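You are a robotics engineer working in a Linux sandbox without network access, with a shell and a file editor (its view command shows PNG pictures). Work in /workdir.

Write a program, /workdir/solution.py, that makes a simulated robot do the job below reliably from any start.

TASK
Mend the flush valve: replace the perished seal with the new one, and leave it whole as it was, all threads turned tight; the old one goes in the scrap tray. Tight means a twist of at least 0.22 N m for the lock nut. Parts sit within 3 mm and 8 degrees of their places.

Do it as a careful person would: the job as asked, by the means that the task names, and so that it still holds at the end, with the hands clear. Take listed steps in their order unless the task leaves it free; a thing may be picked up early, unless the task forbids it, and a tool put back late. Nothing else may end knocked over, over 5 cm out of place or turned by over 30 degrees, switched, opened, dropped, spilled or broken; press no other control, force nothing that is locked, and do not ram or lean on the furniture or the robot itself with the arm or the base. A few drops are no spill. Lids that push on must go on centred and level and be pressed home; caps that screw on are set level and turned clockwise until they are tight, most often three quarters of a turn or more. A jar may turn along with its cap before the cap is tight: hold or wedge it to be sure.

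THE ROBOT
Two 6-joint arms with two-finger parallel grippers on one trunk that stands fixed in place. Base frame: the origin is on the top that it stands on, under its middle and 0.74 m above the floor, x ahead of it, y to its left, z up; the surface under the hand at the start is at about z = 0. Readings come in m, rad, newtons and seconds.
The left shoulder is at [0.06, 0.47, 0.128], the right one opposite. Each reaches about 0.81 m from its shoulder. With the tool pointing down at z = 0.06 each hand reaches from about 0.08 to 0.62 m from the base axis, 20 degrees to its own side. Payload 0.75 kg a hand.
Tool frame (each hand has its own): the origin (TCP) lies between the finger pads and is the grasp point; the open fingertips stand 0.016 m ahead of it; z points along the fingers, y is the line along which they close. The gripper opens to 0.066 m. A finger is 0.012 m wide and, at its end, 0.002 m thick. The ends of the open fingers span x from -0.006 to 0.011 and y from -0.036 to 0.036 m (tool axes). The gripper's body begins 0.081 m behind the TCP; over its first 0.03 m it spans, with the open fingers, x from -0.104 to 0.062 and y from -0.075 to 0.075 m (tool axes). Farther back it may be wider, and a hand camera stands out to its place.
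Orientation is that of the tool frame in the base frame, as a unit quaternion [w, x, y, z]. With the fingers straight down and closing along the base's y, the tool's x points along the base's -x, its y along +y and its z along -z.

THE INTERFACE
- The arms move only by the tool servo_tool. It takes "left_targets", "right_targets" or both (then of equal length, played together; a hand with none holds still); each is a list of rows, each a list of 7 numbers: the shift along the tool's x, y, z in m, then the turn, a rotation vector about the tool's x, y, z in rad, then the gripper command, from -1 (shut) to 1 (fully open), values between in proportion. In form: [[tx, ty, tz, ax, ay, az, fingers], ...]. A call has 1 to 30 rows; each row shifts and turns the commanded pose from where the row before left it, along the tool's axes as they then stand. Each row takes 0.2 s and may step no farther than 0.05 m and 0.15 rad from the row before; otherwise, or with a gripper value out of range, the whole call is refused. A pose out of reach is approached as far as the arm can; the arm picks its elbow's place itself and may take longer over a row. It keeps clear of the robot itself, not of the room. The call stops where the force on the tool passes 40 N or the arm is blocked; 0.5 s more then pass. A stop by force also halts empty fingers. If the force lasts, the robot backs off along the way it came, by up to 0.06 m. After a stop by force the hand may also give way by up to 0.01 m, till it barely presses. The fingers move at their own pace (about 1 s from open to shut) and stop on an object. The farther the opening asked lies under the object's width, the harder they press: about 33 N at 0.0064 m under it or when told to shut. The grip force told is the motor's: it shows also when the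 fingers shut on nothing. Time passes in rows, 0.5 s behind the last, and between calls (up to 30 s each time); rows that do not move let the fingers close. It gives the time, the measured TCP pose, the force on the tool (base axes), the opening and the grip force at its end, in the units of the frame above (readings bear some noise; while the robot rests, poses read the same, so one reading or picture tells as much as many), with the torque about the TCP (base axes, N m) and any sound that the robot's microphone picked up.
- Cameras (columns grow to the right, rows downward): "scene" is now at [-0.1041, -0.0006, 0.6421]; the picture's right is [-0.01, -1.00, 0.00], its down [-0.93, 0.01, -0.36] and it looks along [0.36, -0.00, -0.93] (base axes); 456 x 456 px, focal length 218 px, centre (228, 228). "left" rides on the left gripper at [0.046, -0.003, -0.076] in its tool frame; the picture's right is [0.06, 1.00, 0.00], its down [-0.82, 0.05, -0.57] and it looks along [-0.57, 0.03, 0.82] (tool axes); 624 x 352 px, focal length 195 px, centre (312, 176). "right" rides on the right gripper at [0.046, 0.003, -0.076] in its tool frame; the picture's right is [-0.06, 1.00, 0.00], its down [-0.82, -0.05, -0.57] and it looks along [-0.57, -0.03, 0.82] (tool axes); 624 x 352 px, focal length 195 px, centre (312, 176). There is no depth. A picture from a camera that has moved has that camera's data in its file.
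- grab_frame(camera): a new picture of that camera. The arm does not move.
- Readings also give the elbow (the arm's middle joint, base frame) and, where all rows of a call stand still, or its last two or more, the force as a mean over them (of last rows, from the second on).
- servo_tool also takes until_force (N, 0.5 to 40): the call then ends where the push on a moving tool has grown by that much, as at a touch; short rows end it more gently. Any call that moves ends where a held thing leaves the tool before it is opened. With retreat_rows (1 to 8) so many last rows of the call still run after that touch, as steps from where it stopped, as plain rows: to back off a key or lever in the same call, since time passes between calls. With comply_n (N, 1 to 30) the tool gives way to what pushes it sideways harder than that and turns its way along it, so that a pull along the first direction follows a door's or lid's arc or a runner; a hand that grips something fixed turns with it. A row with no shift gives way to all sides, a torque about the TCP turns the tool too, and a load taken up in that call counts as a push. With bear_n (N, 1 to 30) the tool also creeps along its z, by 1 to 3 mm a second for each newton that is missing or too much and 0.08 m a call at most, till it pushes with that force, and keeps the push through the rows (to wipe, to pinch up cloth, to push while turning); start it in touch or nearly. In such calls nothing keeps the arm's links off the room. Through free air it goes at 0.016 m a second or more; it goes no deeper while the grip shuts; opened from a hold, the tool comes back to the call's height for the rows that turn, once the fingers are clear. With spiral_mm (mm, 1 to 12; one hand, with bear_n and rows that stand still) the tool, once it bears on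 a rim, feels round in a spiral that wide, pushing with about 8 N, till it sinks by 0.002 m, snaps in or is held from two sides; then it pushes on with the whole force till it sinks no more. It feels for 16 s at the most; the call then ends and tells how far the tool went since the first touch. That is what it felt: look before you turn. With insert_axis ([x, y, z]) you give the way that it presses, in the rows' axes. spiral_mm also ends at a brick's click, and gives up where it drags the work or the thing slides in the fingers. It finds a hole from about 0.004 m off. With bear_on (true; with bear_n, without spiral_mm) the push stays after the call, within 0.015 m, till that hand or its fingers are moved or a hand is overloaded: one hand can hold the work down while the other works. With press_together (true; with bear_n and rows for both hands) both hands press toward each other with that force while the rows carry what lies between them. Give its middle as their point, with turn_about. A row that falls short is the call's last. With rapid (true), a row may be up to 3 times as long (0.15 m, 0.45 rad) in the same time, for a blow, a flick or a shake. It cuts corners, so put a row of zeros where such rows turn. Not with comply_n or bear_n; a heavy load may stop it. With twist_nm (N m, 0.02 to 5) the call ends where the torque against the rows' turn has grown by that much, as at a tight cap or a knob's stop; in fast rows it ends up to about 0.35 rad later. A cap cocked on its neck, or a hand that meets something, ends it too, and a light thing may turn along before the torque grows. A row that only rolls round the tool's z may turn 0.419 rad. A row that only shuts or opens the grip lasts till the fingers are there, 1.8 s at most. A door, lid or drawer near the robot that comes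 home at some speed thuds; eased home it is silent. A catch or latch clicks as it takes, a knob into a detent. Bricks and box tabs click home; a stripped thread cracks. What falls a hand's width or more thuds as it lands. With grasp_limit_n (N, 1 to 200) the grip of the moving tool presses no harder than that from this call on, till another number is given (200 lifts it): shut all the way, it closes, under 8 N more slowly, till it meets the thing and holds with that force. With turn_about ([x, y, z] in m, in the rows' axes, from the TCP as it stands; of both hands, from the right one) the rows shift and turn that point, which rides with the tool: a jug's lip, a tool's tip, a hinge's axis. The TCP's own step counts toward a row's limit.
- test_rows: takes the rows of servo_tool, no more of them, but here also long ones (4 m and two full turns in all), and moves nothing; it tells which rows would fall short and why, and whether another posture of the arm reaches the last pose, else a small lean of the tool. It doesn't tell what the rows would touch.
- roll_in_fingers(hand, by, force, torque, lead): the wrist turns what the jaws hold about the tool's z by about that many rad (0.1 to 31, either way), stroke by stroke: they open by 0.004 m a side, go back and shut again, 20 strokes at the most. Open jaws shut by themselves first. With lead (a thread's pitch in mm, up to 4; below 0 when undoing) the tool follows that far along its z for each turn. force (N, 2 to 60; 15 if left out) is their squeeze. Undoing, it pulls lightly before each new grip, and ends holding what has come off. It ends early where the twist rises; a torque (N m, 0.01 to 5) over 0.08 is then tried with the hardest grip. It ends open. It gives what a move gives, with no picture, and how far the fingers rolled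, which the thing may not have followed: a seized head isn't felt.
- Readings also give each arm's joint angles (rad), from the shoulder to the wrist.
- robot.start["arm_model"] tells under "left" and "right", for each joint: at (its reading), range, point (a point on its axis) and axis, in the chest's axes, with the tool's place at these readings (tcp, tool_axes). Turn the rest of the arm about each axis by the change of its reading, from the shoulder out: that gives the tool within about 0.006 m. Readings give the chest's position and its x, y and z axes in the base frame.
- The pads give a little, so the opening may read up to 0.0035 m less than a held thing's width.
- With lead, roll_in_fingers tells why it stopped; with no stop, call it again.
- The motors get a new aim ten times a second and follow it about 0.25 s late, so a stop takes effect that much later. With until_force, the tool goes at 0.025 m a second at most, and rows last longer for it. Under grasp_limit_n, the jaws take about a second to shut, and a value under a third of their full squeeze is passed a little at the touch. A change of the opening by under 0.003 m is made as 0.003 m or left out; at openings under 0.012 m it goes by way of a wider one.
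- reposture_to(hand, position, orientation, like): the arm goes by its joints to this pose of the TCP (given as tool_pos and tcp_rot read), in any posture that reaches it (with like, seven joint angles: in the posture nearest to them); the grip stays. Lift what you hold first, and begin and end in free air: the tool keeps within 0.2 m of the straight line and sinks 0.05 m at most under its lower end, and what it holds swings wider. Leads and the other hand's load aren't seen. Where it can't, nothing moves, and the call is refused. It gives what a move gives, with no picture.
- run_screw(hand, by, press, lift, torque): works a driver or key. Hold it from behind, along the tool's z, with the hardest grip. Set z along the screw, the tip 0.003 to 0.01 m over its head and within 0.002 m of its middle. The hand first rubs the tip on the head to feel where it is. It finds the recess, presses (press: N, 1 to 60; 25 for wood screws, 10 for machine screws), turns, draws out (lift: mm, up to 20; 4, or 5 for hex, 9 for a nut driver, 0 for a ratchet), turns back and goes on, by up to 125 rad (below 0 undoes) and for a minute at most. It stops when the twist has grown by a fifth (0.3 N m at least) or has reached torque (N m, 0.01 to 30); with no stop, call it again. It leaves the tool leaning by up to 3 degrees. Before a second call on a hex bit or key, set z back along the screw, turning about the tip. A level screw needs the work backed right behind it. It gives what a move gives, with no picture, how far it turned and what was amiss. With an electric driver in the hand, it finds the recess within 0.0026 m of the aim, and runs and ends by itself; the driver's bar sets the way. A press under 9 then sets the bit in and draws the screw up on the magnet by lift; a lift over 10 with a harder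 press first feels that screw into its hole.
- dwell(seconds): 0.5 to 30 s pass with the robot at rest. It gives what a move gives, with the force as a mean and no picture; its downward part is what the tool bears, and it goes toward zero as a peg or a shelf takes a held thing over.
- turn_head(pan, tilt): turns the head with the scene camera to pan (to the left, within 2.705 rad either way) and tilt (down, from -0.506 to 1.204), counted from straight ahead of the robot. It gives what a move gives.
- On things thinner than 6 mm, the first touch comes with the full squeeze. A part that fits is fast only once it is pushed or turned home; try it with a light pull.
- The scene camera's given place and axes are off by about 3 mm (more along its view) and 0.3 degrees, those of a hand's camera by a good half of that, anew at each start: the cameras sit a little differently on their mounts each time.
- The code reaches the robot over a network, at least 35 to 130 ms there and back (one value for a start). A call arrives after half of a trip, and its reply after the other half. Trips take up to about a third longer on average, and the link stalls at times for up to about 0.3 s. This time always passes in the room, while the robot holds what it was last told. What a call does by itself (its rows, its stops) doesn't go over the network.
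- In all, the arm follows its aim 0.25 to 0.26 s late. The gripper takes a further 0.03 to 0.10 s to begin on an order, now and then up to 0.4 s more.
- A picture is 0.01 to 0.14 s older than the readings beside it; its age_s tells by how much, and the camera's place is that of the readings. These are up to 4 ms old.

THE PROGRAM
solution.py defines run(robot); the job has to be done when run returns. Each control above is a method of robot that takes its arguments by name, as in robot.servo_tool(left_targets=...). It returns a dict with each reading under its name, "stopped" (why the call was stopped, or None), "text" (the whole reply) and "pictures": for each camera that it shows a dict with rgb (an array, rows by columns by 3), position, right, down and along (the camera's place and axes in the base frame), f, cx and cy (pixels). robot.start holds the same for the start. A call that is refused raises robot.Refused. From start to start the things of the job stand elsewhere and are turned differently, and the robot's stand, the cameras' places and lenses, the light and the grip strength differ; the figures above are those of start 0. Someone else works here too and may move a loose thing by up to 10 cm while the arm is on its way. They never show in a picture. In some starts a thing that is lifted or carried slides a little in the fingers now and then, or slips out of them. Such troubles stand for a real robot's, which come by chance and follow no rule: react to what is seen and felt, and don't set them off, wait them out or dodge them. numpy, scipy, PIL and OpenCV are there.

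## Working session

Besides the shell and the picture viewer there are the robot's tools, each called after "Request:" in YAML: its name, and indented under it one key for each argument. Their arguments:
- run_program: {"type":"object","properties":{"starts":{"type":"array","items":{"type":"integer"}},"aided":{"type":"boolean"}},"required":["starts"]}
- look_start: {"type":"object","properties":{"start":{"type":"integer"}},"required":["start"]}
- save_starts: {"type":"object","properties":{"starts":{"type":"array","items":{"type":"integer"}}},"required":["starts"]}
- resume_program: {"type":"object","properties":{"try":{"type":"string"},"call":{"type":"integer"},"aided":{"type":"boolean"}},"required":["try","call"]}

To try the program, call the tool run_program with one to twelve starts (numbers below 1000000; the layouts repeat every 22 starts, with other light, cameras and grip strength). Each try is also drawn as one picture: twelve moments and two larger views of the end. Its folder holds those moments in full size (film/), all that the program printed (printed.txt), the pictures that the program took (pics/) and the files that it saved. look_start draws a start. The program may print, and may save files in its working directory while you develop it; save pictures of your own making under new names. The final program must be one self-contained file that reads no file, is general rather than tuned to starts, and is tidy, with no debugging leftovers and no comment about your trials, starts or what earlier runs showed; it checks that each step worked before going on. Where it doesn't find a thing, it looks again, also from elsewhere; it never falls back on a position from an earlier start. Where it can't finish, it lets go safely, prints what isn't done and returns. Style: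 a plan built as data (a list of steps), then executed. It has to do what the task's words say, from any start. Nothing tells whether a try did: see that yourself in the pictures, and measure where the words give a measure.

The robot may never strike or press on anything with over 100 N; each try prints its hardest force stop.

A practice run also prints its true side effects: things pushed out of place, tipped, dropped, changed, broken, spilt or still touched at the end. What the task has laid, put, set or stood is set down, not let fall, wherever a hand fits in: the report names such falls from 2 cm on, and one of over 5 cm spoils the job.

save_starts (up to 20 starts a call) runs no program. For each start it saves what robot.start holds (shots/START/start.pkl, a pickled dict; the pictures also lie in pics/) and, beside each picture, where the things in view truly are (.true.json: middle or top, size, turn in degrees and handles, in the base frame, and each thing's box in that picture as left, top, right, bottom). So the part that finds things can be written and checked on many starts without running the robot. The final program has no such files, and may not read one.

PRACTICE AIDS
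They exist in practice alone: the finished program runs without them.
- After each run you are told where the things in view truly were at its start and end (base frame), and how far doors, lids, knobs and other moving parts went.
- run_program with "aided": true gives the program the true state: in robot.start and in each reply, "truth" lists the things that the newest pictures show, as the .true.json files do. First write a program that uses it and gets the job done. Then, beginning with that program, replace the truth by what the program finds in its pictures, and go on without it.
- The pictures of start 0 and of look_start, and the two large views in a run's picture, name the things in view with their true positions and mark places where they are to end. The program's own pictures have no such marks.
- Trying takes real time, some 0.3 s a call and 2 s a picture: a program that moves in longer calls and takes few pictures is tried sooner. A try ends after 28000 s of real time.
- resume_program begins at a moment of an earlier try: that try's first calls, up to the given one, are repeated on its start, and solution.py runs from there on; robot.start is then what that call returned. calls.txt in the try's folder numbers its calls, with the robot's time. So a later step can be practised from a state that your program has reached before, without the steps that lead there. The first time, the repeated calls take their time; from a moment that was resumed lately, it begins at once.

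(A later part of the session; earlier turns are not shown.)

```bash
cd /workdir; sed -n 1,330p src/h_job.py
```

```text
# ---------------------------------------------------------------- the job

SLANT = 42 * DEG        # at this tilt the hand's body passes the rod while the fingers carry a seal along it
SWING = 2.9             # how far the hand rolls to either side
FLAT = 30 * DEG         # from one flat of the nut to the next
TIGHT = 0.22            # N m
WRIST_FRICTION = 0.15   # N m of the torque reading, at the most
ABOVE_ROD = ROD_TOP + 0.022
PECKS = [np.zeros(3)] + [r * toward(2.4 * k) for r, count in ((0.0012, 5), (0.0022, 9)) for k in range(count)]


class Job:
    def __init__(self, robot):
        self.robot = robot
        belief = Belief()
        self.bench = Bench(belief)
        self.right, self.left = self.arms = Arm(robot, 'right', belief), Arm(robot, 'left', belief)

    # ---- getting about

    def travel(self, arm, goal):
        """Takes the hand to a pose on a low way that clears everything, leaving and arriving vertically."""
        start, last = arm.tool(), arm.chain.posture(goal)
        if norm(flat(goal.p - start.p)) < 0.012 and norm(goal.minus(start)[3:]) < 0.1:
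            arm.move(goal)
            return
        posts = self.bench.posts() + [LOW_THINGS]
        count = int(max(norm(flat(goal.p - start.p)) / 0.025, norm(last - arm.q) / 0.15)) + 1
        way, q = [], arm.q
        for share in np.linspace(0, 1, count + 1):
            place = flat(start.p + share * (goal.p - start.p)) + min(start.p[2], goal.p[2]) * UP
            between = arm.chain.forward(arm.q + share * (last - arm.q))[0]
            pose = Pose(place, turn((arm.chain.radial(place) - arm.chain.radial(between.p)) * UP) @ between.R)
            q = arm.chain.inverse(pose, q)
            while clearance(arm.balls(q, arm.width), posts) < 0.018:
                pose = pose + 0.005 * UP
                q = arm.chain.inverse(pose, q)
            way.append(pose)
        floor = np.array([pose.p[2] for pose in way])
        floor[[0, -1]] = np.maximum(floor[[0, -1]], (start.p[2], goal.p[2]))
        apart = abs(np.arange(count + 1)[:, None] - np.arange(count + 1))
        heights = (floor - 0.04 * np.maximum(apart - 1, 0)).max(1)
        way = [Pose(flat(pose.p) + z * UP, pose.R) for pose, z in zip(way, heights)]
        way[0], way[-1] = Pose(way[0].p, start.R), Pose(way[-1].p, goal.R)
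        if arm.move(*way, goal, pace=0.03 if arm.held else 0.04):
            raise Trouble('the %s hand met something on its way' % arm.hand)

    def withdraw(self, arm):
        place = arm.chain.points[0] * (1, 0.9, 0) + (0.24, 0, 0.32)
        if norm(arm.tool().p - place) > 0.12:
            self.travel(arm, Pose(place, hand_axes(arm.chain.radial(place))))

    def rise(self, arm, height):
        tool = arm.tool()
        if tool.p[2] < height - 0.005:
            arm.move(Pose(flat(tool.p) + height * UP, tool.R))

    def stance(self, arm, pose_for, heading, without, turns=range(-180, 180, 15), ample=0.03):
        """The heading near this one at which the arm has most room for a pose, and that room."""
        posts, best = self.bench.posts(without) + [MAST], (-np.inf, None, None)
        for extra in sorted(np.array(turns) * DEG, key=abs):
            if ample - 0.006 * abs(extra) <= best[0]:
                break
            pose = pose_for(heading + extra)
            if headroom(pose) < 0.006:
                continue
            try:
                q = arm.chain.posture(pose)
                arm.chain.posture(pose + 0.06 * UP)
            except Trouble:
                continue
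            room = clearance(arm.balls(q, OPEN), posts)
            merit = min(room, ample) - 0.006 * abs(extra)
            if merit > best[0]:
                best = merit, heading + extra, room
        if best[1] is None:
            raise Trouble('the %s hand cannot get there' % arm.hand)
        return best[1:]

    # ---- finding

    def scene(self, pan=0.0):
        self.robot.turn_head(pan=pan, tilt=1.2)
        picture = self.robot.grab_frame(camera='scene')['pictures']['scene']
        return View(picture, camera_pose(picture))

    def look(self, arm):
        threaded = arm.held and self.on_rod(arm)
        return arm.look(self.bench.screens(arm.held, arm.load().p[2]) if threaded else ())

    def look_from(self, arm, place, tilt=0.0):
        heading, _ = self.stance(arm, lambda h: Pose(place, hand_axes(h, tilt)), arm.chain.radial(place), ())
        self.travel(arm, Pose(place, hand_axes(heading, tilt)))
        return self.look(arm)

    def outlooks(self):
        """Views of the table from the head, with the arms out of the way, and then from the hands."""
        for pan in (0.0, -0.6, 0.6):
            for arm in self.arms:
                self.withdraw(arm)
            yield self.scene(pan)
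        for x, y in ((0.3, -0.35), (0.15, -0.27), (0.26, -0.15), (0.02, -0.25)):
            yield self.look_from(self.right, np.array([x, y, 0.26]), 0.3)
        self.withdraw(self.right)
        yield self.look_from(self.left, np.array([0.28, 0.2, 0.26]), 0.3)

    def examine(self, name):
        """Looks down on a part from a safe height to see how it lies."""
        place = flat(self.bench.pose(name).carry(PARTS[name].height / 2 * UP))
        arm, other = self.arms if norm(place - SHOULDERS['right']) < 0.6 else self.arms[::-1]
        self.withdraw(other)
        for height in (0.07 + PARTS[name].height, 0.24):
            with suppress(Trouble):
                if self.bench.search(self.look_from(arm, place + height * UP), name):
                    return True
        return False

    def seek(self, name):
        for view in self.outlooks():
            if self.bench.search(view, name) and (name not in PARTS or self.examine(name)):
                return
        if name in PARTS:
            self.bench.forget(name)
        raise Trouble('the %s was not found' % name)

    def approach(self, arm, name, pose_for):
        """Takes the hand to a pose near a thing and sees it from there, wherever it has got to."""
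        for _ in range(6):
            if name not in self.bench.anchors:
                self.seek(name)
            self.withdraw(self.left if arm is self.right else self.right)
            self.travel(arm, pose_for())
            view = self.look(arm)
            if self.bench.sight(arm, view, name):
                if norm(pose_for().p - arm.tool().p) < 0.012:
                    return view
            elif not self.bench.search(view, name):
                self.seek(name)
        raise Trouble('the %s could not be made out' % name)

    def check(self, arm, name):
        view = self.look(arm)
        if not self.bench.sight(arm, view, name):
            raise Trouble('the %s is not where it was' % name)
        return view

    def look_down_rod(self):
        arm = self.right

        def pose_for():
            top = self.bench.pose('stand').carry((ROD_TOP + 0.045) * UP)
            heading, _ = self.stance(arm, lambda h: Pose(top, hand_axes(h)), arm.chain.radial(top), ['stand'])
            return Pose(top, hand_axes(heading))

        return self.approach(arm, 'stand', pose_for)

    # ---- picking and putting

    def grasp(self, name, heading, tilt):
        """The tool's pose for taking a part where it lies, tilted this far from the part's axis."""
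        pose, part = self.bench.pose(name), PARTS[name]
        axes = pose.tipping() @ hand_axes(heading, tilt)
        if tilt:
            waist = pose.carry(part.waist * UP)
            return Pose(waist - axes @ ((0.003, 0, 0.008) if waist[2] > 0.011 else (0.0005, 0, 0.0125)), axes)
        return Pose(pose.carry(part.grip * UP) - axes[:, 0] * (0.005 if part.height < 0.01 else 0), axes)

    def choose_grasp(self, arm, name, wanted):
        """Heading and tilt for taking a part: the tilt that is wanted, unless the way it lies forbids it."""
        pose, on_rod = self.bench.pose(name), name in self.bench.built
        askance = np.sin(pose.lean()) > 0.13
        turns = [a for a in range(-180, 180, 15) if abs(np.sin(a * DEG) * np.sin(pose.lean())) <= 0.13]
        others = (0, -25, 25, -50, 42) + (-70, -90) * (PARTS[name].height > 0.05)
        tilts = [wanted] * (not askance) + [angle * DEG for angle in others if not on_rod]
        choices = []
        for tilt in tilts:
            heading = bearing(pose.R[:, 2]) if askance else arm.chain.radial(pose.p) - (np.pi / 2 if tilt else 0)
            beyond = 0.06 * (on_rod and not tilt)
            with suppress(Trouble):
                heading, room = self.stance(arm, lambda h: self.grasp(name, h, tilt) + beyond * toward(h), heading,
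                                            ['stand' if on_rod else name], turns)
                choices.append((room, heading, tilt))
                if room > 0.003:
                    break
        if not choices:
            raise Trouble('the %s hand cannot get at the %s' % (arm.hand, name))
        return max(choices)[1:]

    def reach_for(self, arm, name, wanted=0.0):
        """Brings the open fingers round a part. Returns the tilt that the hand has to it."""
        on_rod = name in self.bench.built
        thing = 'stand' if on_rod else name
        heading = tilt = None

        def hover():
            nonlocal heading, tilt
            heading, tilt = self.choose_grasp(arm, name, wanted)
            grasp = self.grasp(name, heading, tilt)
            return grasp + max(0.045, (ROD_TOP + 0.042 - grasp.p[2]) * on_rod) * UP

        arm.opening = min(PARTS[name].width + 0.03, OPEN)
        self.approach(arm, thing, hover)
        for height in (0.15, 0.08, 0.02) if on_rod and tilt else (0.025,):
            if self.grasp(name, heading, tilt).p[2] + height < arm.tool().p[2]:
                arm.move(self.grasp(name, heading, tilt) + height * UP, pace=0.02)
                self.check(arm, thing)
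        if arm.move(self.grasp(name, heading, tilt), pace=0.012):
            raise Trouble('the fingers met something beside the %s' % name)
        if self.bench.pose(name).p[2] < 0.004 and PARTS[name].height < 0.01:
            arm.press(0.0015)
        else:
            self.check(arm, thing)
            arm.settle(self.grasp(name, heading, tilt), within=0.0008)
        return tilt

    def pick(self, arm, name, tilt=0.0):
        """Takes a part at this tilt and lifts it. One that can only be taken otherwise is stood in the open first."""
        for _ in range(3):
            if arm.held != name:
                taken_at = self.reach_for(arm, name, tilt)
                arm.take(name, self.bench.pose(name), taken_at)
            if arm.tilt == tilt:
                self.lift(arm)
                return
            self.park(arm)
        raise Trouble('the %s cannot be taken' % name)

    def lift(self, arm):
        """Lifts the held part clear of what it sat on."""
        bench, name, start = self.bench, arm.held, arm.load().p
        bench.forget(name)
        if not self.on_rod(arm):
            if name == 'new seal' and abs(start[2] - PEG_SHOULDER) < 0.005:
                bench.fixtures.append((*start[:2], 0.03, 0.036))
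            arm.move(arm.tool() + 0.03 * UP, pace=0.01)
            self.look(arm)
            return
        bench.belief.loosen('stand', SETTLED * 0.2)
        for stride in [0.02] + [0.04 if arm.tilt else 0.2] * 7:
            height = min(arm.load().p[2] + stride, ABOVE_ROD)
            arm.move(self.over_rod(arm, height), pace=0.006 if arm.tilt else 0.01)
            if arm.load().p[2] < height - 0.006:
                arm.relax()
                raise Trouble('the %s sticks on the rod' % name)
            view = self.look(arm)
            if arm.load().p[2] > ABOVE_ROD - 0.008:
                return
            if arm.tilt:
                bench.sight(arm, view, 'stand')
        raise Trouble('the %s does not come off the rod' % name)

    def on_rod(self, arm):
        foot = arm.load().p
        return norm(flat(foot - self.bench.pose('stand').p)) < 0.012 and foot[2] < ABOVE_ROD - 0.008

    def over_rod(self, arm, height, aside=0.0):
        """The tool's pose, turned as it is, that has the held part's foot on the rod's axis."""
        return arm.tool() + (self.bench.pose('stand').carry(height * UP) + aside - arm.load().p)

    @staticmethod
    def carrying(arm, foot, heading):
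        """The tool's pose that has the held part's foot here, and rights the part if it leans a little."""
        axes, grip = hand_axes(heading, arm.tilt), arm.grip()
        righting = np.cross(axes @ grip.R[:, 2], UP)
        limit = 3 * DEG if arm.tilt and PARTS[arm.held].height < 0.01 else 8 * DEG
        axes = turn(righting / max(norm(righting) / limit, 1)) @ axes
        return Pose(foot - axes @ grip.p, axes)

    def put(self, arm, foot, heading):
        """Stands the held part on a level surface and sees that it stays there."""
        name = arm.held
        self.travel(arm, self.carrying(arm, foot, heading) + 0.022 * UP)
        self.look(arm)
        goal = self.carrying(arm, foot, heading)
        rim = arm.grip().carry(arc(SHAPES[name].drums[0, 0], 0.0)[0])
        lowest = goal.carry(np.vstack([rim, both_fingers(FINGERTIP, arm.width) * MM]))[:, 2].min()
        goal = goal + max(foot[2] - lowest, 0) * UP
        arm.move(goal + 0.004 * UP, pace=0.01)
        arm.move(goal + -0.0015 * UP, pace=0.003, touching=True)
        if arm.tool().p[2] > goal.p[2] + 0.010:
            self.bench.room[distances(foot) < 0.04] = 0
            raise Trouble('something is in the way of the %s' % name)
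        load = arm.load()
        self.bench.lay(name, upright(flat(load.p) + foot[2] * UP, load.yaw()), spread(0.003, 0.0003, 0.003, 0))
        arm.let_go()
        arm.move(arm.tool() + 0.035 * UP, pace=0.015)
        self.check(arm, name)

    def put_aside(self, arm, cost, room):
        """Puts the held part on the bare spot of least cost where there is room for the hand."""
        for spot in self.bench.free_spots(cost, room):
            try:
                heading, spare = self.stance(arm, lambda h: self.carrying(arm, spot, h),
                                             arm.chain.radial(spot) - (np.pi / 2 if arm.tilt > 0 else 0), ())
            except Trouble:
                continue
            if spare > 0.015:
                self.put(arm, spot, heading)
                return
        raise Trouble('there is no room for the %s' % arm.held)

    def park(self, arm):
        """Lifts the held part and puts it down on the arm's side of the stand, well within its reach."""
        self.lift(arm)
        stand, shoulder = self.bench.pose('stand').p, SHOULDERS[arm.hand]
        awkward = np.maximum(abs(distances(shoulder) - 0.335) - 0.095, 0)
        aside = (CELLS[..., 1] - stand[1]) * np.sign(shoulder[1])
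        suits = (awkward < 0.06) & (distances(stand) > 0.2) & (aside > 0.13) & (CELLS[..., 0] > 0.12)
        cost = np.where(suits, distances(stand) + 2 * awkward, np.inf)
        self.put_aside(arm, cost, SHAPES[arm.held].drums[0, 0] + 0.035)

    # ---- working along the rod

    def thread_on(self, arm):
        """Slides the held part down the rod as far as it goes, feeling for the way in where it catches."""
        name, part = arm.held, PARTS[arm.held]

        def above(heading, aside):
            foot = self.bench.pose('stand').carry(ABOVE_ROD * UP)
            return self.carrying(arm, foot + aside * toward(heading), heading)

        heading = self.heading_at_rod(arm, lambda h: above(h, 0.06))
        self.approach(arm, 'stand', lambda: above(heading, 0.075 if arm.tilt else 0.06 if name == 'cage' else 0.045))
        if arm.askew():
            raise Trouble('the %s has shifted in the fingers' % name)
        arm.move(above(heading, 0.0), pace=0.02)
        offset = np.r_[self.bench.play.get('tube', (0, 0)), 0] if name in ('cage', 'float') else np.zeros(3)
        for gate in part.gates:
```

```bash
cd /workdir; sed -n 331,600p src/h_job.py
```

```text
            arm.move(self.over_rod(arm, gate + 0.005, offset), pace=0.01)
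            self.look(arm)
            arm.settle(self.over_rod(arm, gate + 0.004, offset), arm.grip().p)
            self.peck(arm, gate, offset)
        while name != 'nut' and arm.load().p[2] > part.seat + 0.0025:
            height = max(arm.load().p[2] - 0.035, part.seat - 0.002)
            arm.move(self.over_rod(arm, height, offset), pace=0.0045, touching=True, until_force=22)
            if arm.load().p[2] > height + 0.0045:
                self.look(arm)
                if arm.load().p[2] > max(height + 0.0045, part.seat + 0.0025):
                    self.peck(arm, arm.load().p[2], offset)
        self.bench.belief.loosen('stand', SETTLED * 0.2)

    def peck(self, arm, gate, offset):
        """Dips the held part at one spot after another till its foot gets below this height."""
        drift, dip = np.zeros(3), 0.006 if arm.held == 'new seal' else 0.0075
        for spot in PECKS:
            low = self.over_rod(arm, gate - dip, offset + spot - drift)
            arm.move(low + (dip + 0.003) * UP, low, pace=0.004, touching=True)
            if arm.load().p[2] < gate - 0.45 * dip:
                return
            drift = (drift + flat(arm.tool().p - low.p)) / 2
        raise Trouble('the %s does not go down the rod' % arm.held)

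    def heading_at_rod(self, arm, pose_for):
        """The heading for putting the held part on, which for a vertical hand turns it as it was on the stand."""
        stand = self.bench.pose('stand')
        if arm.tilt:
            foot = stand.carry(PARTS[arm.held].seat * UP)
            across = arm.chain.radial(stand.p) - np.pi / 2
            return self.stance(arm, lambda h: self.carrying(arm, foot, h), across, ['stand'])[0]
        restoring = stand.yaw() - (Pose(R=hand_axes(0.0)) @ arm.grip()).yaw()
        return self.stance(arm, pose_for, restoring, ['stand'], range(-180, 180, 60), ample=0.008)[0]

    # ---- turning the nut

    def grip_nut(self, roll, ahead=0.0):
        """Takes the nut anew with the hand rolled to this angle, `ahead` of the axis of rolling."""
        arm, bench = self.right, self.bench
        if arm.held:
            arm.relax()
            arm.let_go()
        arm.roll(roll - arm.roll_angle())
        if not bench.gauge(self.check(arm, 'stand'), 'nut'):
            raise Trouble('the nut is not on the rod')
        heading = arm.tool().yaw() + np.pi
        arm.settle(self.grasp('nut', heading, 0.0) + ahead * toward(heading), (0, 0, 0.011))
        arm.take('nut', bench.pose('nut'), hardest=True)

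    def turn_nut(self, angle, **options):
        """Turns the held nut; above zero is down the thread. Returns why it was stopped, if it was."""
        arm = self.right
        before = arm.roll_angle()
        self.bench.belief.loosen('stand', SETTLED)
        stopped = arm.roll(angle, **options)
        self.bench.built['nut'] -= (arm.roll_angle() - before) / (2 * np.pi) * PITCH
        return stopped

    def turns_lightly(self):
        self.turn_nut(-0.3)
        return abs(self.right.twist()) < WRIST_FRICTION + 0.08

    def break_free(self):
        """Short strokes, each from a fresh grip, till the nut turns lightly and the stand stays."""
        arm, bench, depth = self.right, self.bench, 0.0015
        for count in range(10):
            self.grip_nut(SWING - 0.3 * count, ahead=0.002)
            yaw = bench.pose('stand').yaw()
            arm.press(depth)
            light = self.turns_lightly() and self.turns_lightly()
            self.check(arm, 'stand')
            turned = wrap(bench.pose('stand').yaw() - yaw)
            if turned > 0.12:
                self.turn_nut(turned, pace=0.06)
                depth = min(depth + 0.004, 0.012)
            arm.relax()
            if light and turned <= 0.12:
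                return
        raise Trouble('the nut does not come loose')

    def comes_off(self):
        arm = self.right
        for _ in range(2):
            height = arm.tool().p[2]
            arm.press(-0.003)
            if arm.tool().p[2] < height + 0.0012 or arm.force[2] < -9.5:
                arm.relax()
                return False
        return True

    # ---- the actions of the plan

    def survey(self, name):
        for arm in self.arms:
            self.withdraw(arm)
        view = self.scene()
        if self.bench.room is None:
            self.bench.room = elbow_room(view)
        if not self.bench.search(view, name):
            self.seek(name)

    def unscrew(self, name):
        arm, bench = self.right, self.bench
        if name not in bench.built:
            return
        self.reach_for(arm, name)
        self.break_free()
        for _ in range(14):
            self.grip_nut(SWING)
            self.turn_nut(-SWING - arm.roll_angle())
            if bench.built[name] > PARTS[name].seat + 0.006 and self.comes_off():
                return
        raise Trouble('the nut does not come off')

    def take_off(self, name):
        arm = self.right
        if arm.held != name:
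            tilt = self.reach_for(arm, name)
            arm.take(name, self.bench.pose(name), tilt)
        self.park(arm)

    def pass_over(self, name):
        """Lays a seal where both hands can reach it."""
        bench = self.bench
        if name not in bench.built and not any(arm.held for arm in self.arms):
            self.seek(name)
        if self.left.held or name in bench.anchors and norm(bench.pose(name).p - SHOULDERS['left']) < 0.56:
            return
        self.pick(self.right, name, self.right.tilt if self.right.held else SLANT * (name in bench.built))
        suits = ((distances(SHOULDERS['right']) < 0.66) & (distances(SHOULDERS['left']) < 0.555)
                 & (elbow_room(self.scene()) >= 0.06))
        self.put_aside(self.right, np.where(suits, distances((0.3, 0.0)), np.inf), 0.06)

    def scrap(self, name):
        arm, bench = self.left, self.bench
        self.withdraw(self.right)
        self.pick(arm, name)

        def heading():
            tray = bench.pose('tray')
            radial = arm.chain.radial(tray.p)
            return radial + wrap(2 * (tray.yaw() + np.pi / 2 - radial)) / 2

        self.approach(arm, 'tray', lambda: self.carrying(arm, bench.pose('tray').p + 0.075 * UP, heading()))
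        self.put(arm, flat(bench.pose('tray').p) + TRAY_FLOOR * UP, heading())
        self.withdraw(arm)

    def put_on(self, name):
        arm, bench = self.right, self.bench
        if bench.home(name) or name == 'nut' and name in bench.built:
            return
        self.pick(arm, name, SLANT if name == 'new seal' else 0.0)
        self.thread_on(arm)
        bench.built[name] = arm.load().p[2]
        arm.let_go()
        arm.move(arm.tool() + 0.02 * UP, pace=0.01)
        if not bench.gauge(self.check(arm, 'stand'), name) or not (name == 'nut' or bench.home(name)):
            raise Trouble('the %s is not home' % name)
        if name != 'nut':
            bench.built[name] = PARTS[name].seat

    def screw_on(self, name):
        arm, bench = self.right, self.bench
        self.reach_for(arm, name)
        for _ in range(14):
            self.grip_nut(-SWING)
            arm.press(0.0025)
            free = min((bench.built[name] - PARTS[name].seat - 0.0008) / PITCH * 2 * np.pi, SWING - arm.roll_angle())
            stopped = free > 0.4 and self.turn_nut(free, twist_nm=0.2)
            if not stopped and SWING - arm.roll_angle() > 0.1:
                stopped = self.turn_nut(SWING - arm.roll_angle(), pace=0.1, twist_nm=0.15)
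            if stopped and bench.built[name] < PARTS[name].seat + 0.0015:
                return
        raise Trouble('the nut does not run down the thread')

    def tighten(self, name):
        """Turns the nut on in small steps, by its flats, well past the twist that counts as tight."""
        arm, bench, needed, depth = self.right, self.bench, TIGHT + WRIST_FRICTION, 0.002
        for _ in range(4):
            self.grip_nut(arm.roll_angle() % FLAT, ahead=0.002)
            yaw = bench.pose('stand').yaw()
            arm.press(depth)
            twists = [0.0, 0.0]
            while len(twists) < 14 and twists[-2] < needed + 0.1:
                self.turn_nut(0.02)
                twists = sorted(twists + [arm.twist()])
            arm.relax()
            arm.let_go()
            if twists[-2] > needed and bench.home(name):
                return
            self.check(arm, 'stand')
            if wrap(yaw - bench.pose('stand').yaw()) > 0.08:
                depth += 0.004
        raise Trouble('the nut does not get tight')

    def inspect(self, name):
        view = self.look_down_rod()
        if not self.bench.gauge(view, name) or not self.bench.home(name):
            raise Trouble('the %s is not home' % name)
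        for arm in self.arms:
            self.withdraw(arm)

    # ---- when an attempt has failed

    def recover(self, name):
        """Frees the hands that hold nothing, and finds out whether the part has ended up on the rod."""
        bench = self.bench
        if self.right.held == 'nut' and self.on_rod(self.right) and self.right.load().p[2] < ROD_TOP - 0.003:
            bench.built['nut'] = self.right.load().p[2]
            self.right.let_go()
        for arm in self.arms:
            if not arm.held:
                arm.set_opening(OPEN)
                self.rise(arm, 0.13)
                continue
            self.look(arm)
            if arm.askew():
                self.park(arm)
        if name not in PARTS or name in bench.anchors or any(arm.held for arm in self.arms):
            return
        bench.forget(name)
        bench.search_rod(self.look_down_rod(), name)

    def give_up(self):
        """Sets down what the hands hold and takes them away."""
        for arm in self.arms:
            with suppress(Trouble):
                if arm.held:
                    self.park(arm)
            with suppress(Trouble):
                arm.let_go()
                self.withdraw(arm)


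Step = namedtuple('Step', 'aim thing actions')
PLAN = [
    *[Step('find the ' + name, name, [Job.survey]) for name in ('stand', 'new seal', 'tray')],
    Step('unscrew the nut and take it off', 'nut', [Job.unscrew, Job.take_off]),
    *[Step('take off the ' + name, name, [Job.take_off]) for name in ('head', 'float', 'cage', 'tube')],
    Step('put the old seal in the scrap tray', 'old seal', [Job.pass_over, Job.scrap]),
    *[Step('put on the ' + name, name, [Job.put_on]) for name in ('new seal', 'tube', 'cage', 'float', 'head')],
    Step('screw the nut on tight', 'nut', [Job.put_on, Job.screw_on, Job.tighten, Job.inspect]),
]
ATTEMPTS = 6


def carry_out(job, step):
    """Tries a step till it has worked. Every action skips what it finds done already."""
    for attempt in range(ATTEMPTS):
        try:
            if attempt:
                job.recover(step.thing)
            for action in step.actions:
                action(job, step.thing)
            return True
        except Trouble as trouble:
            print('While trying to %s: %s.' % (step.aim, trouble))
    return False


def run(robot):
    job = Job(robot)
    for index, step in enumerate(PLAN):
        if not carry_out(job, step):
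            job.give_up()
            print('Not done:', '; '.join(left.aim for left in PLAN[index:]) + '.')
            return
    print('The valve has its new seal and its nut is tight; the old seal is in the scrap tray.')
```

```bash
cd /workdir; cat dev/mock.py; cat dev/build.py
```

```text
"""A rough stand-in for the robot, for shaking out the program's logic."""
import sys, pickle, json, glob, subprocess, os
opts = dict(a.split('=') for a in sys.argv[2:])
out = '/tmp/mock_sol_%d.py' % os.getpid()
subprocess.run(['python3', '/workdir/dev/build.py', 'out=' + out]); OFFLINE = True; JOINTLOG = 'joints' in opts
exec(compile(open(out).read(), out, 'exec'))
RGB = {'nut': (60, 58, 55), 'head': (72, 150, 80), 'float': (86, 138, 190), 'cage': (250, 249, 240), 'tube': (226, 217, 195), 'old seal': (86, 77, 63), 'new seal': (235, 105, 85), 'stand': (140, 142, 145)}
class Mock:
    class Refused(Exception): pass
    def __init__(s, n, slips=(), moves=()):
        s.rng = np.random.default_rng(n); st = pickle.load(open('/workdir/shots/%d/start.pkl' % n, 'rb')); s.st = st; s.t = 0
        T = {}
        for f in glob.glob('/workdir/shots/%d/pics/*.true.json' % n):
            for t in json.load(open(f))['things']: T[t['name']] = t
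        c = lambda k: flat(T[k].get('centre', T[k].get('top')))
        s.V = c('lock nut'); s.P = {k: upright(s.V + PARTS[k].seat * UP) for k in PARTS}; s.P['stand'] = upright(s.V)
        s.P['new seal'] = upright(c('new seal') + PEG_SHOULDER * UP); s.peg = c('new seal'); s.P['tray'] = upright(c('scrap tray'), T['scrap tray']['yaw'] * DEG)
        s.thread = 0.0; s.A = {}; s.slips, s.moves, s.carries = dict(slips), dict(moves), 0; s.hard = 0; s.near = {}
        for h in ('left', 'right'):
            ch = Chain(st, h); q = np.array(st[h + '_joint angles'])[JOINTS]; tool = ch.forward(q)[0]
            rd = Pose(st[h + '_tool_pos'], Rotation.from_quat(np.roll(st[h + '_tcp_rot'], -1)).as_matrix())
            s.A[h] = dict(ch=ch, q=q, aim=q.copy(), cmd=tool.nudged(np.r_[0, 0, .002, 0, .012, 0]), w=.066, held=None, off=s.rng.normal(0, [.008, .005, .005, .03, .012, .04]), mount=rd.inverse() @ camera_pose(st['pictures'][h]), F=np.zeros(3), T=np.zeros(3), ask=.066)
        s.start = dict(st, pictures={c: s.picture(c) for c in ('left', 'right', 'scene')})
    def tool(s, h, q=None): a = s.A[h]; return a['ch'].forward((a['q'] if q is None else q) + a['off'])[0]
    def support(s, k, p):
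        """height at which part k with foot p comes to rest"""
        d = norm(flat(p - s.P['stand'].p)); gate = PARTS[k].gates[0]
        if d < 0.02 and p[2] > PARTS[k].seat - .01:
            if p[2] > gate - 0.0015 and d > {'nut': .0013, 'cage': .0008, 'float': .0008}.get(k, .0025): return gate
            return PARTS[k].seat + (s.thread if k == 'nut' else 0)
        if norm(flat(p - s.peg)) < .01: return PEG_SHOULDER
        return TRAY_FLOOR if norm(flat(p - s.P['tray'].p)) < .04 else 0.0
    def drop(s, h, far=0):
        a = s.A[h]; k = a['held']; a['held'] = None; p = s.P[k].p
        if norm(flat(p - s.P['stand'].p)) < .004 and p[2] < ROD_TOP: p = flat(s.P['stand'].p) + p[2] * UP
        elif far: p = p + far * toward(s.rng.uniform(-1.5, 1.5))
        z = s.support(k, p)
        if p[2] - z > .012: print('MOCK: %s fell %.0f mm' % (k, (p[2] - z) * 1e3))
        s.P[k] = upright(flat(p) + z * UP, s.P[k].yaw())
    def step(s, h, row, twist):
        a = s.A[h]; ch = a['ch']; a['cmd'] = a['cmd'] @ Pose(row[:3], turn(row[3:6])); s.t += .2
        aim = ch.inverse(a['cmd'], a['aim']); a['aim'] = aim
        if (aim < ch.range[:, 0]).any() or (aim > ch.range[:, 1]).any(): raise RuntimeError('joint limit %s' % aim)
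        aim = aim + s.rng.normal(0, .0013, 6); q = np.clip(a['q'], aim - DEAD_BAND, aim + DEAD_BAND); a['F'] = np.array([0, 0, -3.]); a['T'] = np.zeros(3); why = None
        k = a['held']
        if k:
            new = s.tool(h, q) @ a['grip']; old = s.P[k]; lo = s.support(k, flat(new.p) + old.p[2] * UP); hi = 9
            if k == 'nut' and norm(flat(old.p - s.P['stand'].p)) < .005 and old.p[2] < PARTS[k].seat + .0088:
                s.thread -= (q[5] - a['q'][5]) / 2 / np.pi * PITCH
                if s.thread < 0:
                    back = -s.thread / PITCH * 2 * np.pi; s.thread = 0; q[5] -= back; a['T'][2] = 20 * back
                    if twist and a['T'][2] > twist: why = 'twist'
                s.thread = min(s.thread, .008); lo = PARTS[k].seat + s.thread
                if s.thread < .0078: hi = lo + .0003
                new = s.tool(h, q) @ a['grip']
            dz = np.clip(new.p[2], lo, hi) - new.p[2]
            if dz: q = ch.inverse(ch.forward(q)[0] + dz * UP, q); a['F'] = np.array([0, 0, dz * 2000 + 4 * np.sign(dz)]); s.hard = max(s.hard, abs(dz * 2000))
            s.P[k] = s.tool(h, q) @ a['grip']; a['path'] += norm(s.P[k].p - old.p)
        s.watch(h, q); a['q'] = q; ask = a['ask'] = .033 * (row[6] + 1); tool = s.tool(h)
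        if k and ask > PARTS[k].width: s.drop(h)
        elif k and a['path'] > a['slip']: s.drop(h, .04); a['w'] = ask; return 'the held thing left the tool'
        elif not k and ask < a['w'] - .001:
            for k in PARTS:
                g = tool.inverse() @ s.P[k]; top = tool.inverse().carry(s.P[k].carry(PARTS[k].height * UP))
                if ask < PARTS[k].width < a['w'] and norm(top[:2]) < .008 and -.02 < top[2] < .0145:
                    if abs(top[1]) > .003 or abs(top[0] - (.004 if 'seal' in k else 0)) > .003: print('MOCK: off-centre grasp', k, top * 1e3)
                    g.p[1] -= top[1] * .7; a.update(held=k, grip=g, path=0, slip=s.slips.get(k, [9])[0]); s.slips[k] = s.slips.get(k, [9])[1:] or [9]; break
        a['w'] = PARTS[a['held']].width - .002 if a['held'] else ask
        for k, (d, count) in list(s.moves.items()):
            if k not in (s.A['left']['held'], s.A['right']['held']) and (k not in PARTS or s.P[k].p[2] < .03) and not a['held'] and norm(tool.p - s.P[k].p) < d and s.t > count or k == 'tray' and norm(tool.p - s.P[k].p) < d:
                shift = np.array([.06, .05 if k in ('new seal', 'tray') else -.03, 0]); print('MOCK: moved', k); del s.moves[k]
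                for j in [j for j in s.P if norm(flat(s.P[j].p - s.P[k].p)) < .01]: s.P[j] = s.P[j] + shift
                if k == 'new seal': s.peg = s.peg + shift
        return why
    def watch(s, h, q):
        a = s.A[h]; tool, _, pts = a['ch'].forward(q + a['off']); body = np.c_[tool.carry(HAND_BALLS[:, :3] * MM), HAND_BALLS[:, 3] * MM]
        balls = np.vstack([np.c_[np.linspace(pts[2], pts[4], 7), np.full(7, .036)], body])
        posts = {'mast': [(0, 0, .025, 1)], 'table': [(0, 0, 9, 0)], 'things': [(*p.p[:2], r, p.p[2] + hi) for k, p in s.P.items() if k != a['held'] for r, _, hi in SHAPES[k].drums]}
        for k, v in posts.items():
            c = clearance(balls, v)
            if c < s.near.get(k, (9,))[0]: s.near[k] = (c, max(k for k in SNAPS if k < 100))
    def reply(s, why=None):
        r = dict(stopped=why, text=why or '', time_s=s.t, pictures={})
        for h, a in s.A.items():
            r.update({h + '_joint angles': np.insert(a['q'].round(3), 2, 0), h + '_contact_force': a['F'], h + '_ft_torque': a['T'], h + '_grip_width': a['w'], h + '_grip_force': 33 if a['held'] else 0})
        return r
    def servo_tool(s, left_targets=None, right_targets=None, twist_nm=None, until_force=None):
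        h, rows = ('left', left_targets) if left_targets else ('right', right_targets); why = None
        assert 1 <= len(rows) <= 30
        for r in rows:
            if norm(r[:3]) > .05 or norm(r[3:6]) > (.419 if not any(r[:5]) else .15): raise s.Refused('row too long %s' % r)
        for r in rows:
            why = s.step(h, r, twist_nm)
            if not why and s.A[h]['F'][2] > (until_force or 40) + 4: why = 'force'
            if why: a = s.A[h]; a['cmd'] = a['ch'].forward(a['q'])[0]; a['aim'] = a['q'].copy(); break
        s.t += .6
        return s.reply(why)
    def turn_head(s, pan, tilt): return s.reply()
    def grab_frame(s, camera):
        r = s.reply(); r['pictures'][camera] = s.picture(camera)
        r['truth'] = [dict(name=TN[k], centre=p.p, foot_top_z=[p.p[2]], yaw=p.yaw() / DEG, tilt=p.lean() / DEG) for k, p in s.P.items()]
        return r
    def picture(s, c):
        p = dict(s.st['pictures'][c]); cam = camera_pose(p) if c == 'scene' else s.tool(c) @ s.A[c]['mount']; H, W = p['rgb'].shape[:2]; K = 2
        im = np.full((H * K, W * K, 3), (200, 188, 180), np.uint8)
        def poly(P, col):
            P = (np.array(P) - cam.p) @ cam.R
            if (P[:, 2] < .01).any():
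                a, b = P[P[:, 2] >= .01], P[P[:, 2] < .01]
                if not len(a): return
                P = np.vstack([a] + [a + (x - a) * ((a[:, 2:] - .01) / (a[:, 2:] - x[2])) for x in b[::max(1, len(b) // 6)]])
            uv = np.clip(((P[:, :2] / P[:, 2:] * p['f'] + [p['cx'], p['cy']]) * K - .5) * 16, -4e5, 4e5)
            cv2.fillConvexPoly(im, cv2.convexHull(uv.round().astype(np.int32)), tuple(float(x) for x in col), cv2.LINE_4, 4)
        ring = lambda r, z: np.c_[(r - .00015) * np.cos(np.arange(48) / 48 * 2 * np.pi), (r - .00015) * np.sin(np.arange(48) / 48 * 2 * np.pi), np.full(48, z)]
        box = lambda x, y, z: np.array([(a * x, b * y, z) for a in (-1, 1) for b in (-1, 1)])
        poly(box(.4, .7, 0) + [s.V[0] - .03, -.05, 0], (148, 170, 142))
        for y in (-.47, .47): poly(ring(.11, .01) + [.06, y, 0], (50, 48, 46))
        poly(ring(.045, .02), (120, 120, 125)); poly(ring(.06, .01) + s.V + [.195, -.42, 0], (170, 195, 225)); poly(ring(.03, .005) + s.peg, (170, 120, 70))
        poly(s.P['tray'].carry(box(.065, .05, .0275)), (250, 225, 110)); poly(s.P['stand'].carry(box(.0601, .0744, .0132)), (85, 100, 125))
        for x, y, r, z in SHAPES['stand'].studs: poly(s.P['stand'].carry(ring(r, z) + [x, y, 0]), (240, 240, 240))
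        items = []
        for k in RGB:
            for i, (r, lo, hi) in enumerate(SHAPES[k].drums):
                cuts = np.linspace(lo, hi, int((hi - lo) / .004) + 2) if hi - lo > .05 else (lo, hi)
                for a, b in zip(cuts[:-1], cuts[1:]): items.append((s.P[k].p[2] + b, k, r, a, b, b == hi and i == len(SHAPES[k].drums) - 1))
        for z, k, r, lo, hi, last in sorted(items):
            P = s.P[k]; col = np.array(RGB[k]); poly(P.carry(np.vstack([ring(r, lo), ring(r, hi)])), col * .8)
            if last or r > .02: poly(P.carry(ring(r, hi)), col)
            if last: poly(P.carry(ring(*SHAPES[k].rims[0])), col * (.3 if k != 'stand' else 1.7))
        if c != 'scene':
            for f in np.split(both_fingers(FINGER_HULL, s.A[c]['w']) * MM, 2): poly(s.tool(c).carry(f), (28, 27, 25))
        im = cv2.resize(im, (W, H), interpolation=cv2.INTER_AREA).astype(np.float32) + s.rng.normal(0, 1.2, (H, W, 3))
        p['rgb'] = im.clip(0, 255).astype(np.uint8)
        if 'pics' in opts: cv2.imwrite('/tmp/mock/%04d_%s.png' % (REC.n if REC else 0, c), p['rgb'][..., ::-1])
        return p
_fm = Arm.find_mount
def fm(s):
    _fm(s); s.camera_seat = M.A[s.hand]['mount'].nudged(np.r_[M.rng.normal(0, .0003, 3), M.rng.normal(0, .002, 3)]); s.belief.reset((s.hand, 'mount'), spread(.0004, .0007, .002, .002))
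Arm.find_mount = fm
for n in sys.argv[1].split(','):
    SNAPS.clear(); M = Mock(int(n), eval(opts.get('slips', '{}')), eval(opts.get('moves', '{}'))); run(M)
    print('RESULT', n, 'hard %.0f' % M.hard, 't %.0f' % M.t, *['%s %.0f@%d' % (k, c * 1e3, i) for k, (c, i) in M.near.items()], 'cage yaw %.0f' % (M.P['cage'].yaw() / DEG), *['%s %s' % (k, (p.p - M.P['tray' if k == 'old seal' else 'stand'].p - PARTS[k].seat * UP * (k != 'old seal')) * 1e3) for k, p in M.P.items() if k in PARTS and norm(p.p - M.P['stand'].p - PARTS[k].seat * UP) > .002])
os.remove(out)
"""build.py [final] [last=N] [resume=RUN:STEP[:RECOVERY SNAPSHOT]] [out=FILE]"""
import sys, glob, pickle, base64
o = dict(a.split('=') if '=' in a else (a, 1) for a in sys.argv[1:])
s = ''.join(open(f).read() for f in sorted(glob.glob('/workdir/src/[a-y]*.py')))
if 'final' in o: s = ''.join(l for l in s.splitlines(True) if 'self.debug' not in l)
else:
    s += open('/workdir/src/z_dev.py').read()
    if 'last' in o: s += '\nLAST = %s\n' % o['last']
    if 'resume' in o:
        run, step, *key = o['resume'].split(':'); n, b = pickle.load(open('/workdir/runs/%s/rec.pkl' % run, 'rb'))['snaps'][int((key or [step])[0])]
        s += '\nRESUME = (%s, %d, %r, %r)\n' % (step, n, base64.b64encode(b), bool(key)); print('resume at call', n)
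    if 'extra' in o: s += open(o['extra']).read()
open(o.get('out', '/workdir/solution.py'), 'w').write(s)
```

```bash
cd /workdir; cat dev/cases.py dev/tsearch.py dev/ts.py dev/views.py dev/raw.py dev/show.py
```

```text
# replays sight / gauge / load cases of recorded runs with the present code
import sys,re; args=sys.argv[1:]; sys.argv=['x']
exec(open('/workdir/dev/views.py').read())
NUM=lambda s: np.array(s.split(),float)
def cases(kind,name,runs='013*'):
    for d in sorted(glob.glob('/workdir/runs/'+runs)):
        run=os.path.basename(d); F=frames(run); L=open(d+'/log.txt').read()
        for m in re.finditer(r'\[(\d+) -1s\]   %s %s .*'%(kind,name),L):
            c=int(m[1]); job,arm,v=view_at(run,c,F[c]); b=job.bench; S=SHAPES[name]
            if kind=='gauge':
                z=float(re.search(r'-> ([\d.]+)',m[0])[1])*MM; b.forget(name); b.built[name]=z
                s=re.search(r'\[%d -1s\]   sight stand.*?moved \[.*?\] \[(.*?)\] y(\S+)'%c,L); g=upright(NUM(s[1])*MM,float(s[2])*DEG)
                g=wide_fit(v,b.stack('stand'),g,spread(.004,.002,.012,.05)).pose @ Pose(z*UP)
                rest=[(Screen(o.drums/MM),h-z) for o,h in b.stack('stand') if o is not S]; prior=spread(S.play+.0003,.002,.006,0)
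            else:
                g=upright(NUM(re.findall(r'\[([^\[\]]*)\] y',m[0])[-1])*MM); rest=[]
                g=wide_fit(v,[(S,0)],g,spread(.004,.002,.03,.2)).pose; prior=spread(.0015,.001,.01,.2)
            yield run,c,F[c],v,g,rest,prior
def tile(fr,v,f,name):
    im=cv2.imread(fr['file']); S=SHAPES[name]; P=f.pose.carry(np.vstack([arc(r,z)[0] for r,a,b in S.drums for z in (a,b)])); uv=v.pixels(P); c0=(uv.max(0)+uv.min(0))/2; R=.62*(uv.max(0)-uv.min(0)).max(); K=320/(2*R)
    M=np.array([[K,0,-(c0[0]-R)*K],[0,K,-(c0[1]-R)*K]]); raw=cv2.warpAffine(im,M,(320,320),flags=cv2.INTER_CUBIC); ov=raw.copy()
    if hasattr(f,'debug'):
        o,miss,st,found,_=f.debug
        for uv,ok in zip(o.uv,found): cv2.circle(ov,tuple((M@np.r_[uv,1]).round().astype(int)),2,(255,255,0) if ok else (0,0,255),-1)
    return np.vstack([raw,ov])
if __name__=='__main__':
    kind,name=args[:2]; V=list(cases(kind,name)); first=True
    for e in args[2:] or ["SHAPES[name]"]:
        S=eval(e); Fs=[Fit(v,[(S,0)]+rest,g,prior) for _,_,_,v,g,rest,prior in V]
        R=np.array([(f.overall,f.sharpness,norm(f.delta[:2])*1e3,f.delta[2]*1e3) for f in Fs]); print(kind,name,e,len(R),'ov',np.percentile(R[:,0],[0,2,10,50]),'sh',np.percentile(R[:,1],[0,10,50]),'dxy',R[:,2].mean().round(2),'dz',R[:,3].mean().round(2))
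        if first:
            worst=np.argsort(R[:,0])[:5]; print([V[i][:2] for i in worst]); cv2.imwrite('/tmp/show_%s_%s.png'%(kind,name.replace(' ','')),np.hstack([tile(V[i][2],V[i][3],Fs[i],name) for i in worst])); first=False
# search over all recorded scene frames and far hand frames
import sys; args=sys.argv[1:]; sys.argv=['x']
exec(open('/workdir/dev/views.py').read())
from collections import Counter
C=Counter()
for d in sorted(glob.glob('/workdir/runs/'+args[0])):
    run=os.path.basename(d); F=frames(run); L=open(d+'/log.txt').read()
    for c,fr in F.items():
        if fr['cam']!='scene' and '[%d -1s]   search'%c not in L or c<10: continue
        for k in PARTS:
            t=fr['truth'].get(TN[k])
            if not t or t['foot_top_z'][0]>0.03 or k=='old seal' and t['centre'][1]>.12: continue
            job,arm,v=view_at(run,c,fr); b=job.bench; T=true_pose(t); b.forget(k)
            if not v.shows(T.p[None]).all(): continue
            ok=b.search(v,k); e=norm(b.pose(k).p-T.p) if ok else None
            res='miss' if not ok else 'ok' if e<.018 else 'WRONG'; C[k,fr['cam']=='scene',res]+=1
            if res!='ok': print(run,c,fr['cam'],k,res,T.p*1e3,b.pose(k).p*1e3 if ok else '')
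print(sorted(C.items()))
# scene search on the saved starts
import pickle, glob, json, sys, os, time
for f in sorted(glob.glob('/workdir/src/[a-g]*.py')): exec(open(f).read())
np.set_printoptions(precision=1, suppress=True, linewidth=220)
ALL = []
_f = Fit.__init__
def f2(s, *a): _f(s, *a); ALL.append(s)
Fit.__init__ = f2
for s in [int(x) for x in sys.argv[1].split(',')] if len(sys.argv) > 1 else sorted(int(x) for x in os.listdir('/workdir/shots') if x.isdigit()):
    st = pickle.load(open('/workdir/shots/%d/start.pkl' % s, 'rb')); p = st['pictures']['scene']; v = View(p, camera_pose(p))
    T = {t['name']: t for t in json.load(open('/workdir/shots/%d/pics/000_scene.true.json' % s))['things']}
    b = Bench(Belief()); out = []
    for name, tn in (('stand', 'flush valve stand'), ('new seal', 'new seal'), ('tray', 'scrap tray')):
        ALL.clear(); ok = b.search(v, name); t = T.get(tn) or (dict(T['lock nut'], yaw=90) if name == 'stand' else None)
        if t is None: out.append('%s hidden %s' % (name, ok)); continue
        c = np.array(t.get('centre', t.get('top')))
        if not ok: out.append('%s FAIL %.2f' % (name, max([f.overall for f in ALL] + [0]))); continue
        P = b.pose(name); dy = (P.yaw() / DEG - t['yaw'] + (90 if name == 'stand' else 0) + 90) % 180 - 90
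        near = [f for f in ALL if norm(flat(f.pose.p - P.p)) < .02]; same = lambda f: abs(np.sin(f.pose.yaw() - P.yaw())) < .5
        a, o = max([f for f in near if same(f)], key=lambda f: f.sharpness), max([f for f in near if not same(f)] or [None], key=lambda f: f.sharpness if f else 0)
        out.append('%s e%s ov%.2f sh%.2f' % (name, (P.p - c)[:2] * 1e3, a.overall, a.sharpness) + (' z%.0f' % (P.p[2] * 1e3) if name == 'new seal' else ' dy%.0f other %s' % (dy, o and '%.2f %.2f' % (o.overall, o.sharpness))))
    print(s, *out, sep=' | ')
exec(open('/workdir/dev/rec.py').read())
def thaw(o):
    if isinstance(o, tuple) and len(o) == 3 and isinstance(o[0], str) and o[0] == 'OBJ':
        x = object.__new__(globals()[o[1]]); x.__dict__.update({k: thaw(v) for k, v in o[2].items()}); return x
    if isinstance(o, dict): return {k: thaw(v) for k, v in o.items()}
    if isinstance(o, np.ndarray) and o.dtype == np.float16: return o.astype(np.float32)
    return o
def job_at(run, call, cache={}):
    if run not in cache: cache[run] = pickle.load(open('/workdir/runs/%s/rec.pkl' % run, 'rb'))['snaps']
    n, b = max((v for v in cache[run].values() if v[0] < call), key=lambda v: v[0])
    job = thaw(pickle.loads(zlib.decompress(b))); job.arms = job.right, job.left
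    for a in job.arms: a.belief = job.bench.belief
    return job
def view_at(run, call, fr):
    job = job_at(run, call); p = picture(fr)
    if fr['cam'] == 'scene': return job, None, View(p, camera_pose(p))
    arm = getattr(job, fr['cam']); arm.held = None
    log = view_at.logs.setdefault(run, None) or pickle.load(open('/workdir/runs/%s/rec.pkl' % run, 'rb'))['log']; view_at.logs[run] = log
    arm.read(next(r for n, k, r in log[call - 1::-1] if 'left_joint angles' in r))
    class R:
        def grab_frame(s, camera): return dict(pictures={camera: p})
    arm.robot = R()
    return job, arm, arm.look()
view_at.logs = {}
def true_pose(t): return upright(np.r_[t['centre'][:2], t['foot_top_z'][0]], t['yaw'] * DEG)
# raw.py RUN:CALL[:NAME] ... -> montage of the raw frames, true place circled
import sys; args=sys.argv[1:]; sys.argv=['x']
exec(open('/workdir/dev/views.py').read())
tiles=[]
for a in args:
    run,c,*name=a.split(':'); c=int(c); fr=frames(run)[c]; job,arm,v=view_at(run,c,fr); im=cv2.imread(fr['file'])
    for n in name:
        cv2.circle(im,tuple(v.pixels(true_pose(fr['truth'][TN[n]]).p).round().astype(int)),25,(0,0,255),1)
    t=np.zeros((456,624,3),np.uint8); t[:im.shape[0],:im.shape[1]]=im; cv2.putText(t,a,(5,450),0,.5,(0,255,255)); tiles.append(t)
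while len(tiles)%3: tiles.append(tiles[0]*0)
cv2.imwrite('/tmp/show.png',np.vstack([np.hstack(tiles[i:i+3]) for i in range(0,len(tiles),3)]))
# show.py RUN:CALL:NAME ... -> /tmp/show.png with the outline fitted from the believed pose
import sys; args=sys.argv[1:]; sys.argv=['x']
exec(open('/workdir/dev/views.py').read())
tiles=[]
for a in args:
    run,c,name=a.split(':'); c=int(c); fr=frames(run)[c]; job,arm,v=view_at(run,c,fr); b=job.bench; t=fr['truth'].get(TN[name]); T=true_pose(t)
    b.built.pop(name,None)
    g=b.pose(name) if name in b.anchors and norm(b.pose(name).p-T.p)<.02 else T
    f=wide_fit(v,b.stack(name),g,spread(0.005, 0.002, 0.015, 12 * DEG)); print(a,f.pose.p*1e3,'ov %.2f sh %.2f su %.1f'%(f.overall,f.sharpness,f.surprise))
    im=cv2.imread(fr['file']); c0=v.pixels(f.pose.carry(np.array([0,0,.01]))).round().astype(int); R=int(max(20,1.6*SHAPES[name].drums[0,0]*v.f/v.depth(f.pose.p))); K=400/(2*R)
    M=np.array([[K,0,-(c0[0]-R)*K],[0,K,-(c0[1]-R)*K]]); raw=cv2.warpAffine(im,M,(400,400),flags=cv2.INTER_CUBIC); ov=raw.copy()
    o,miss,st,found,_=f.debug
    for uv,ok in zip(o.uv,found): cv2.circle(ov,tuple((M@np.r_[uv,1]).round().astype(int)),2,(255,255,255) if ok else (0,0,255),-1)
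    tiles.append(np.vstack([raw,ov]))
cv2.imwrite('/tmp/show.png',np.hstack(tiles))
```

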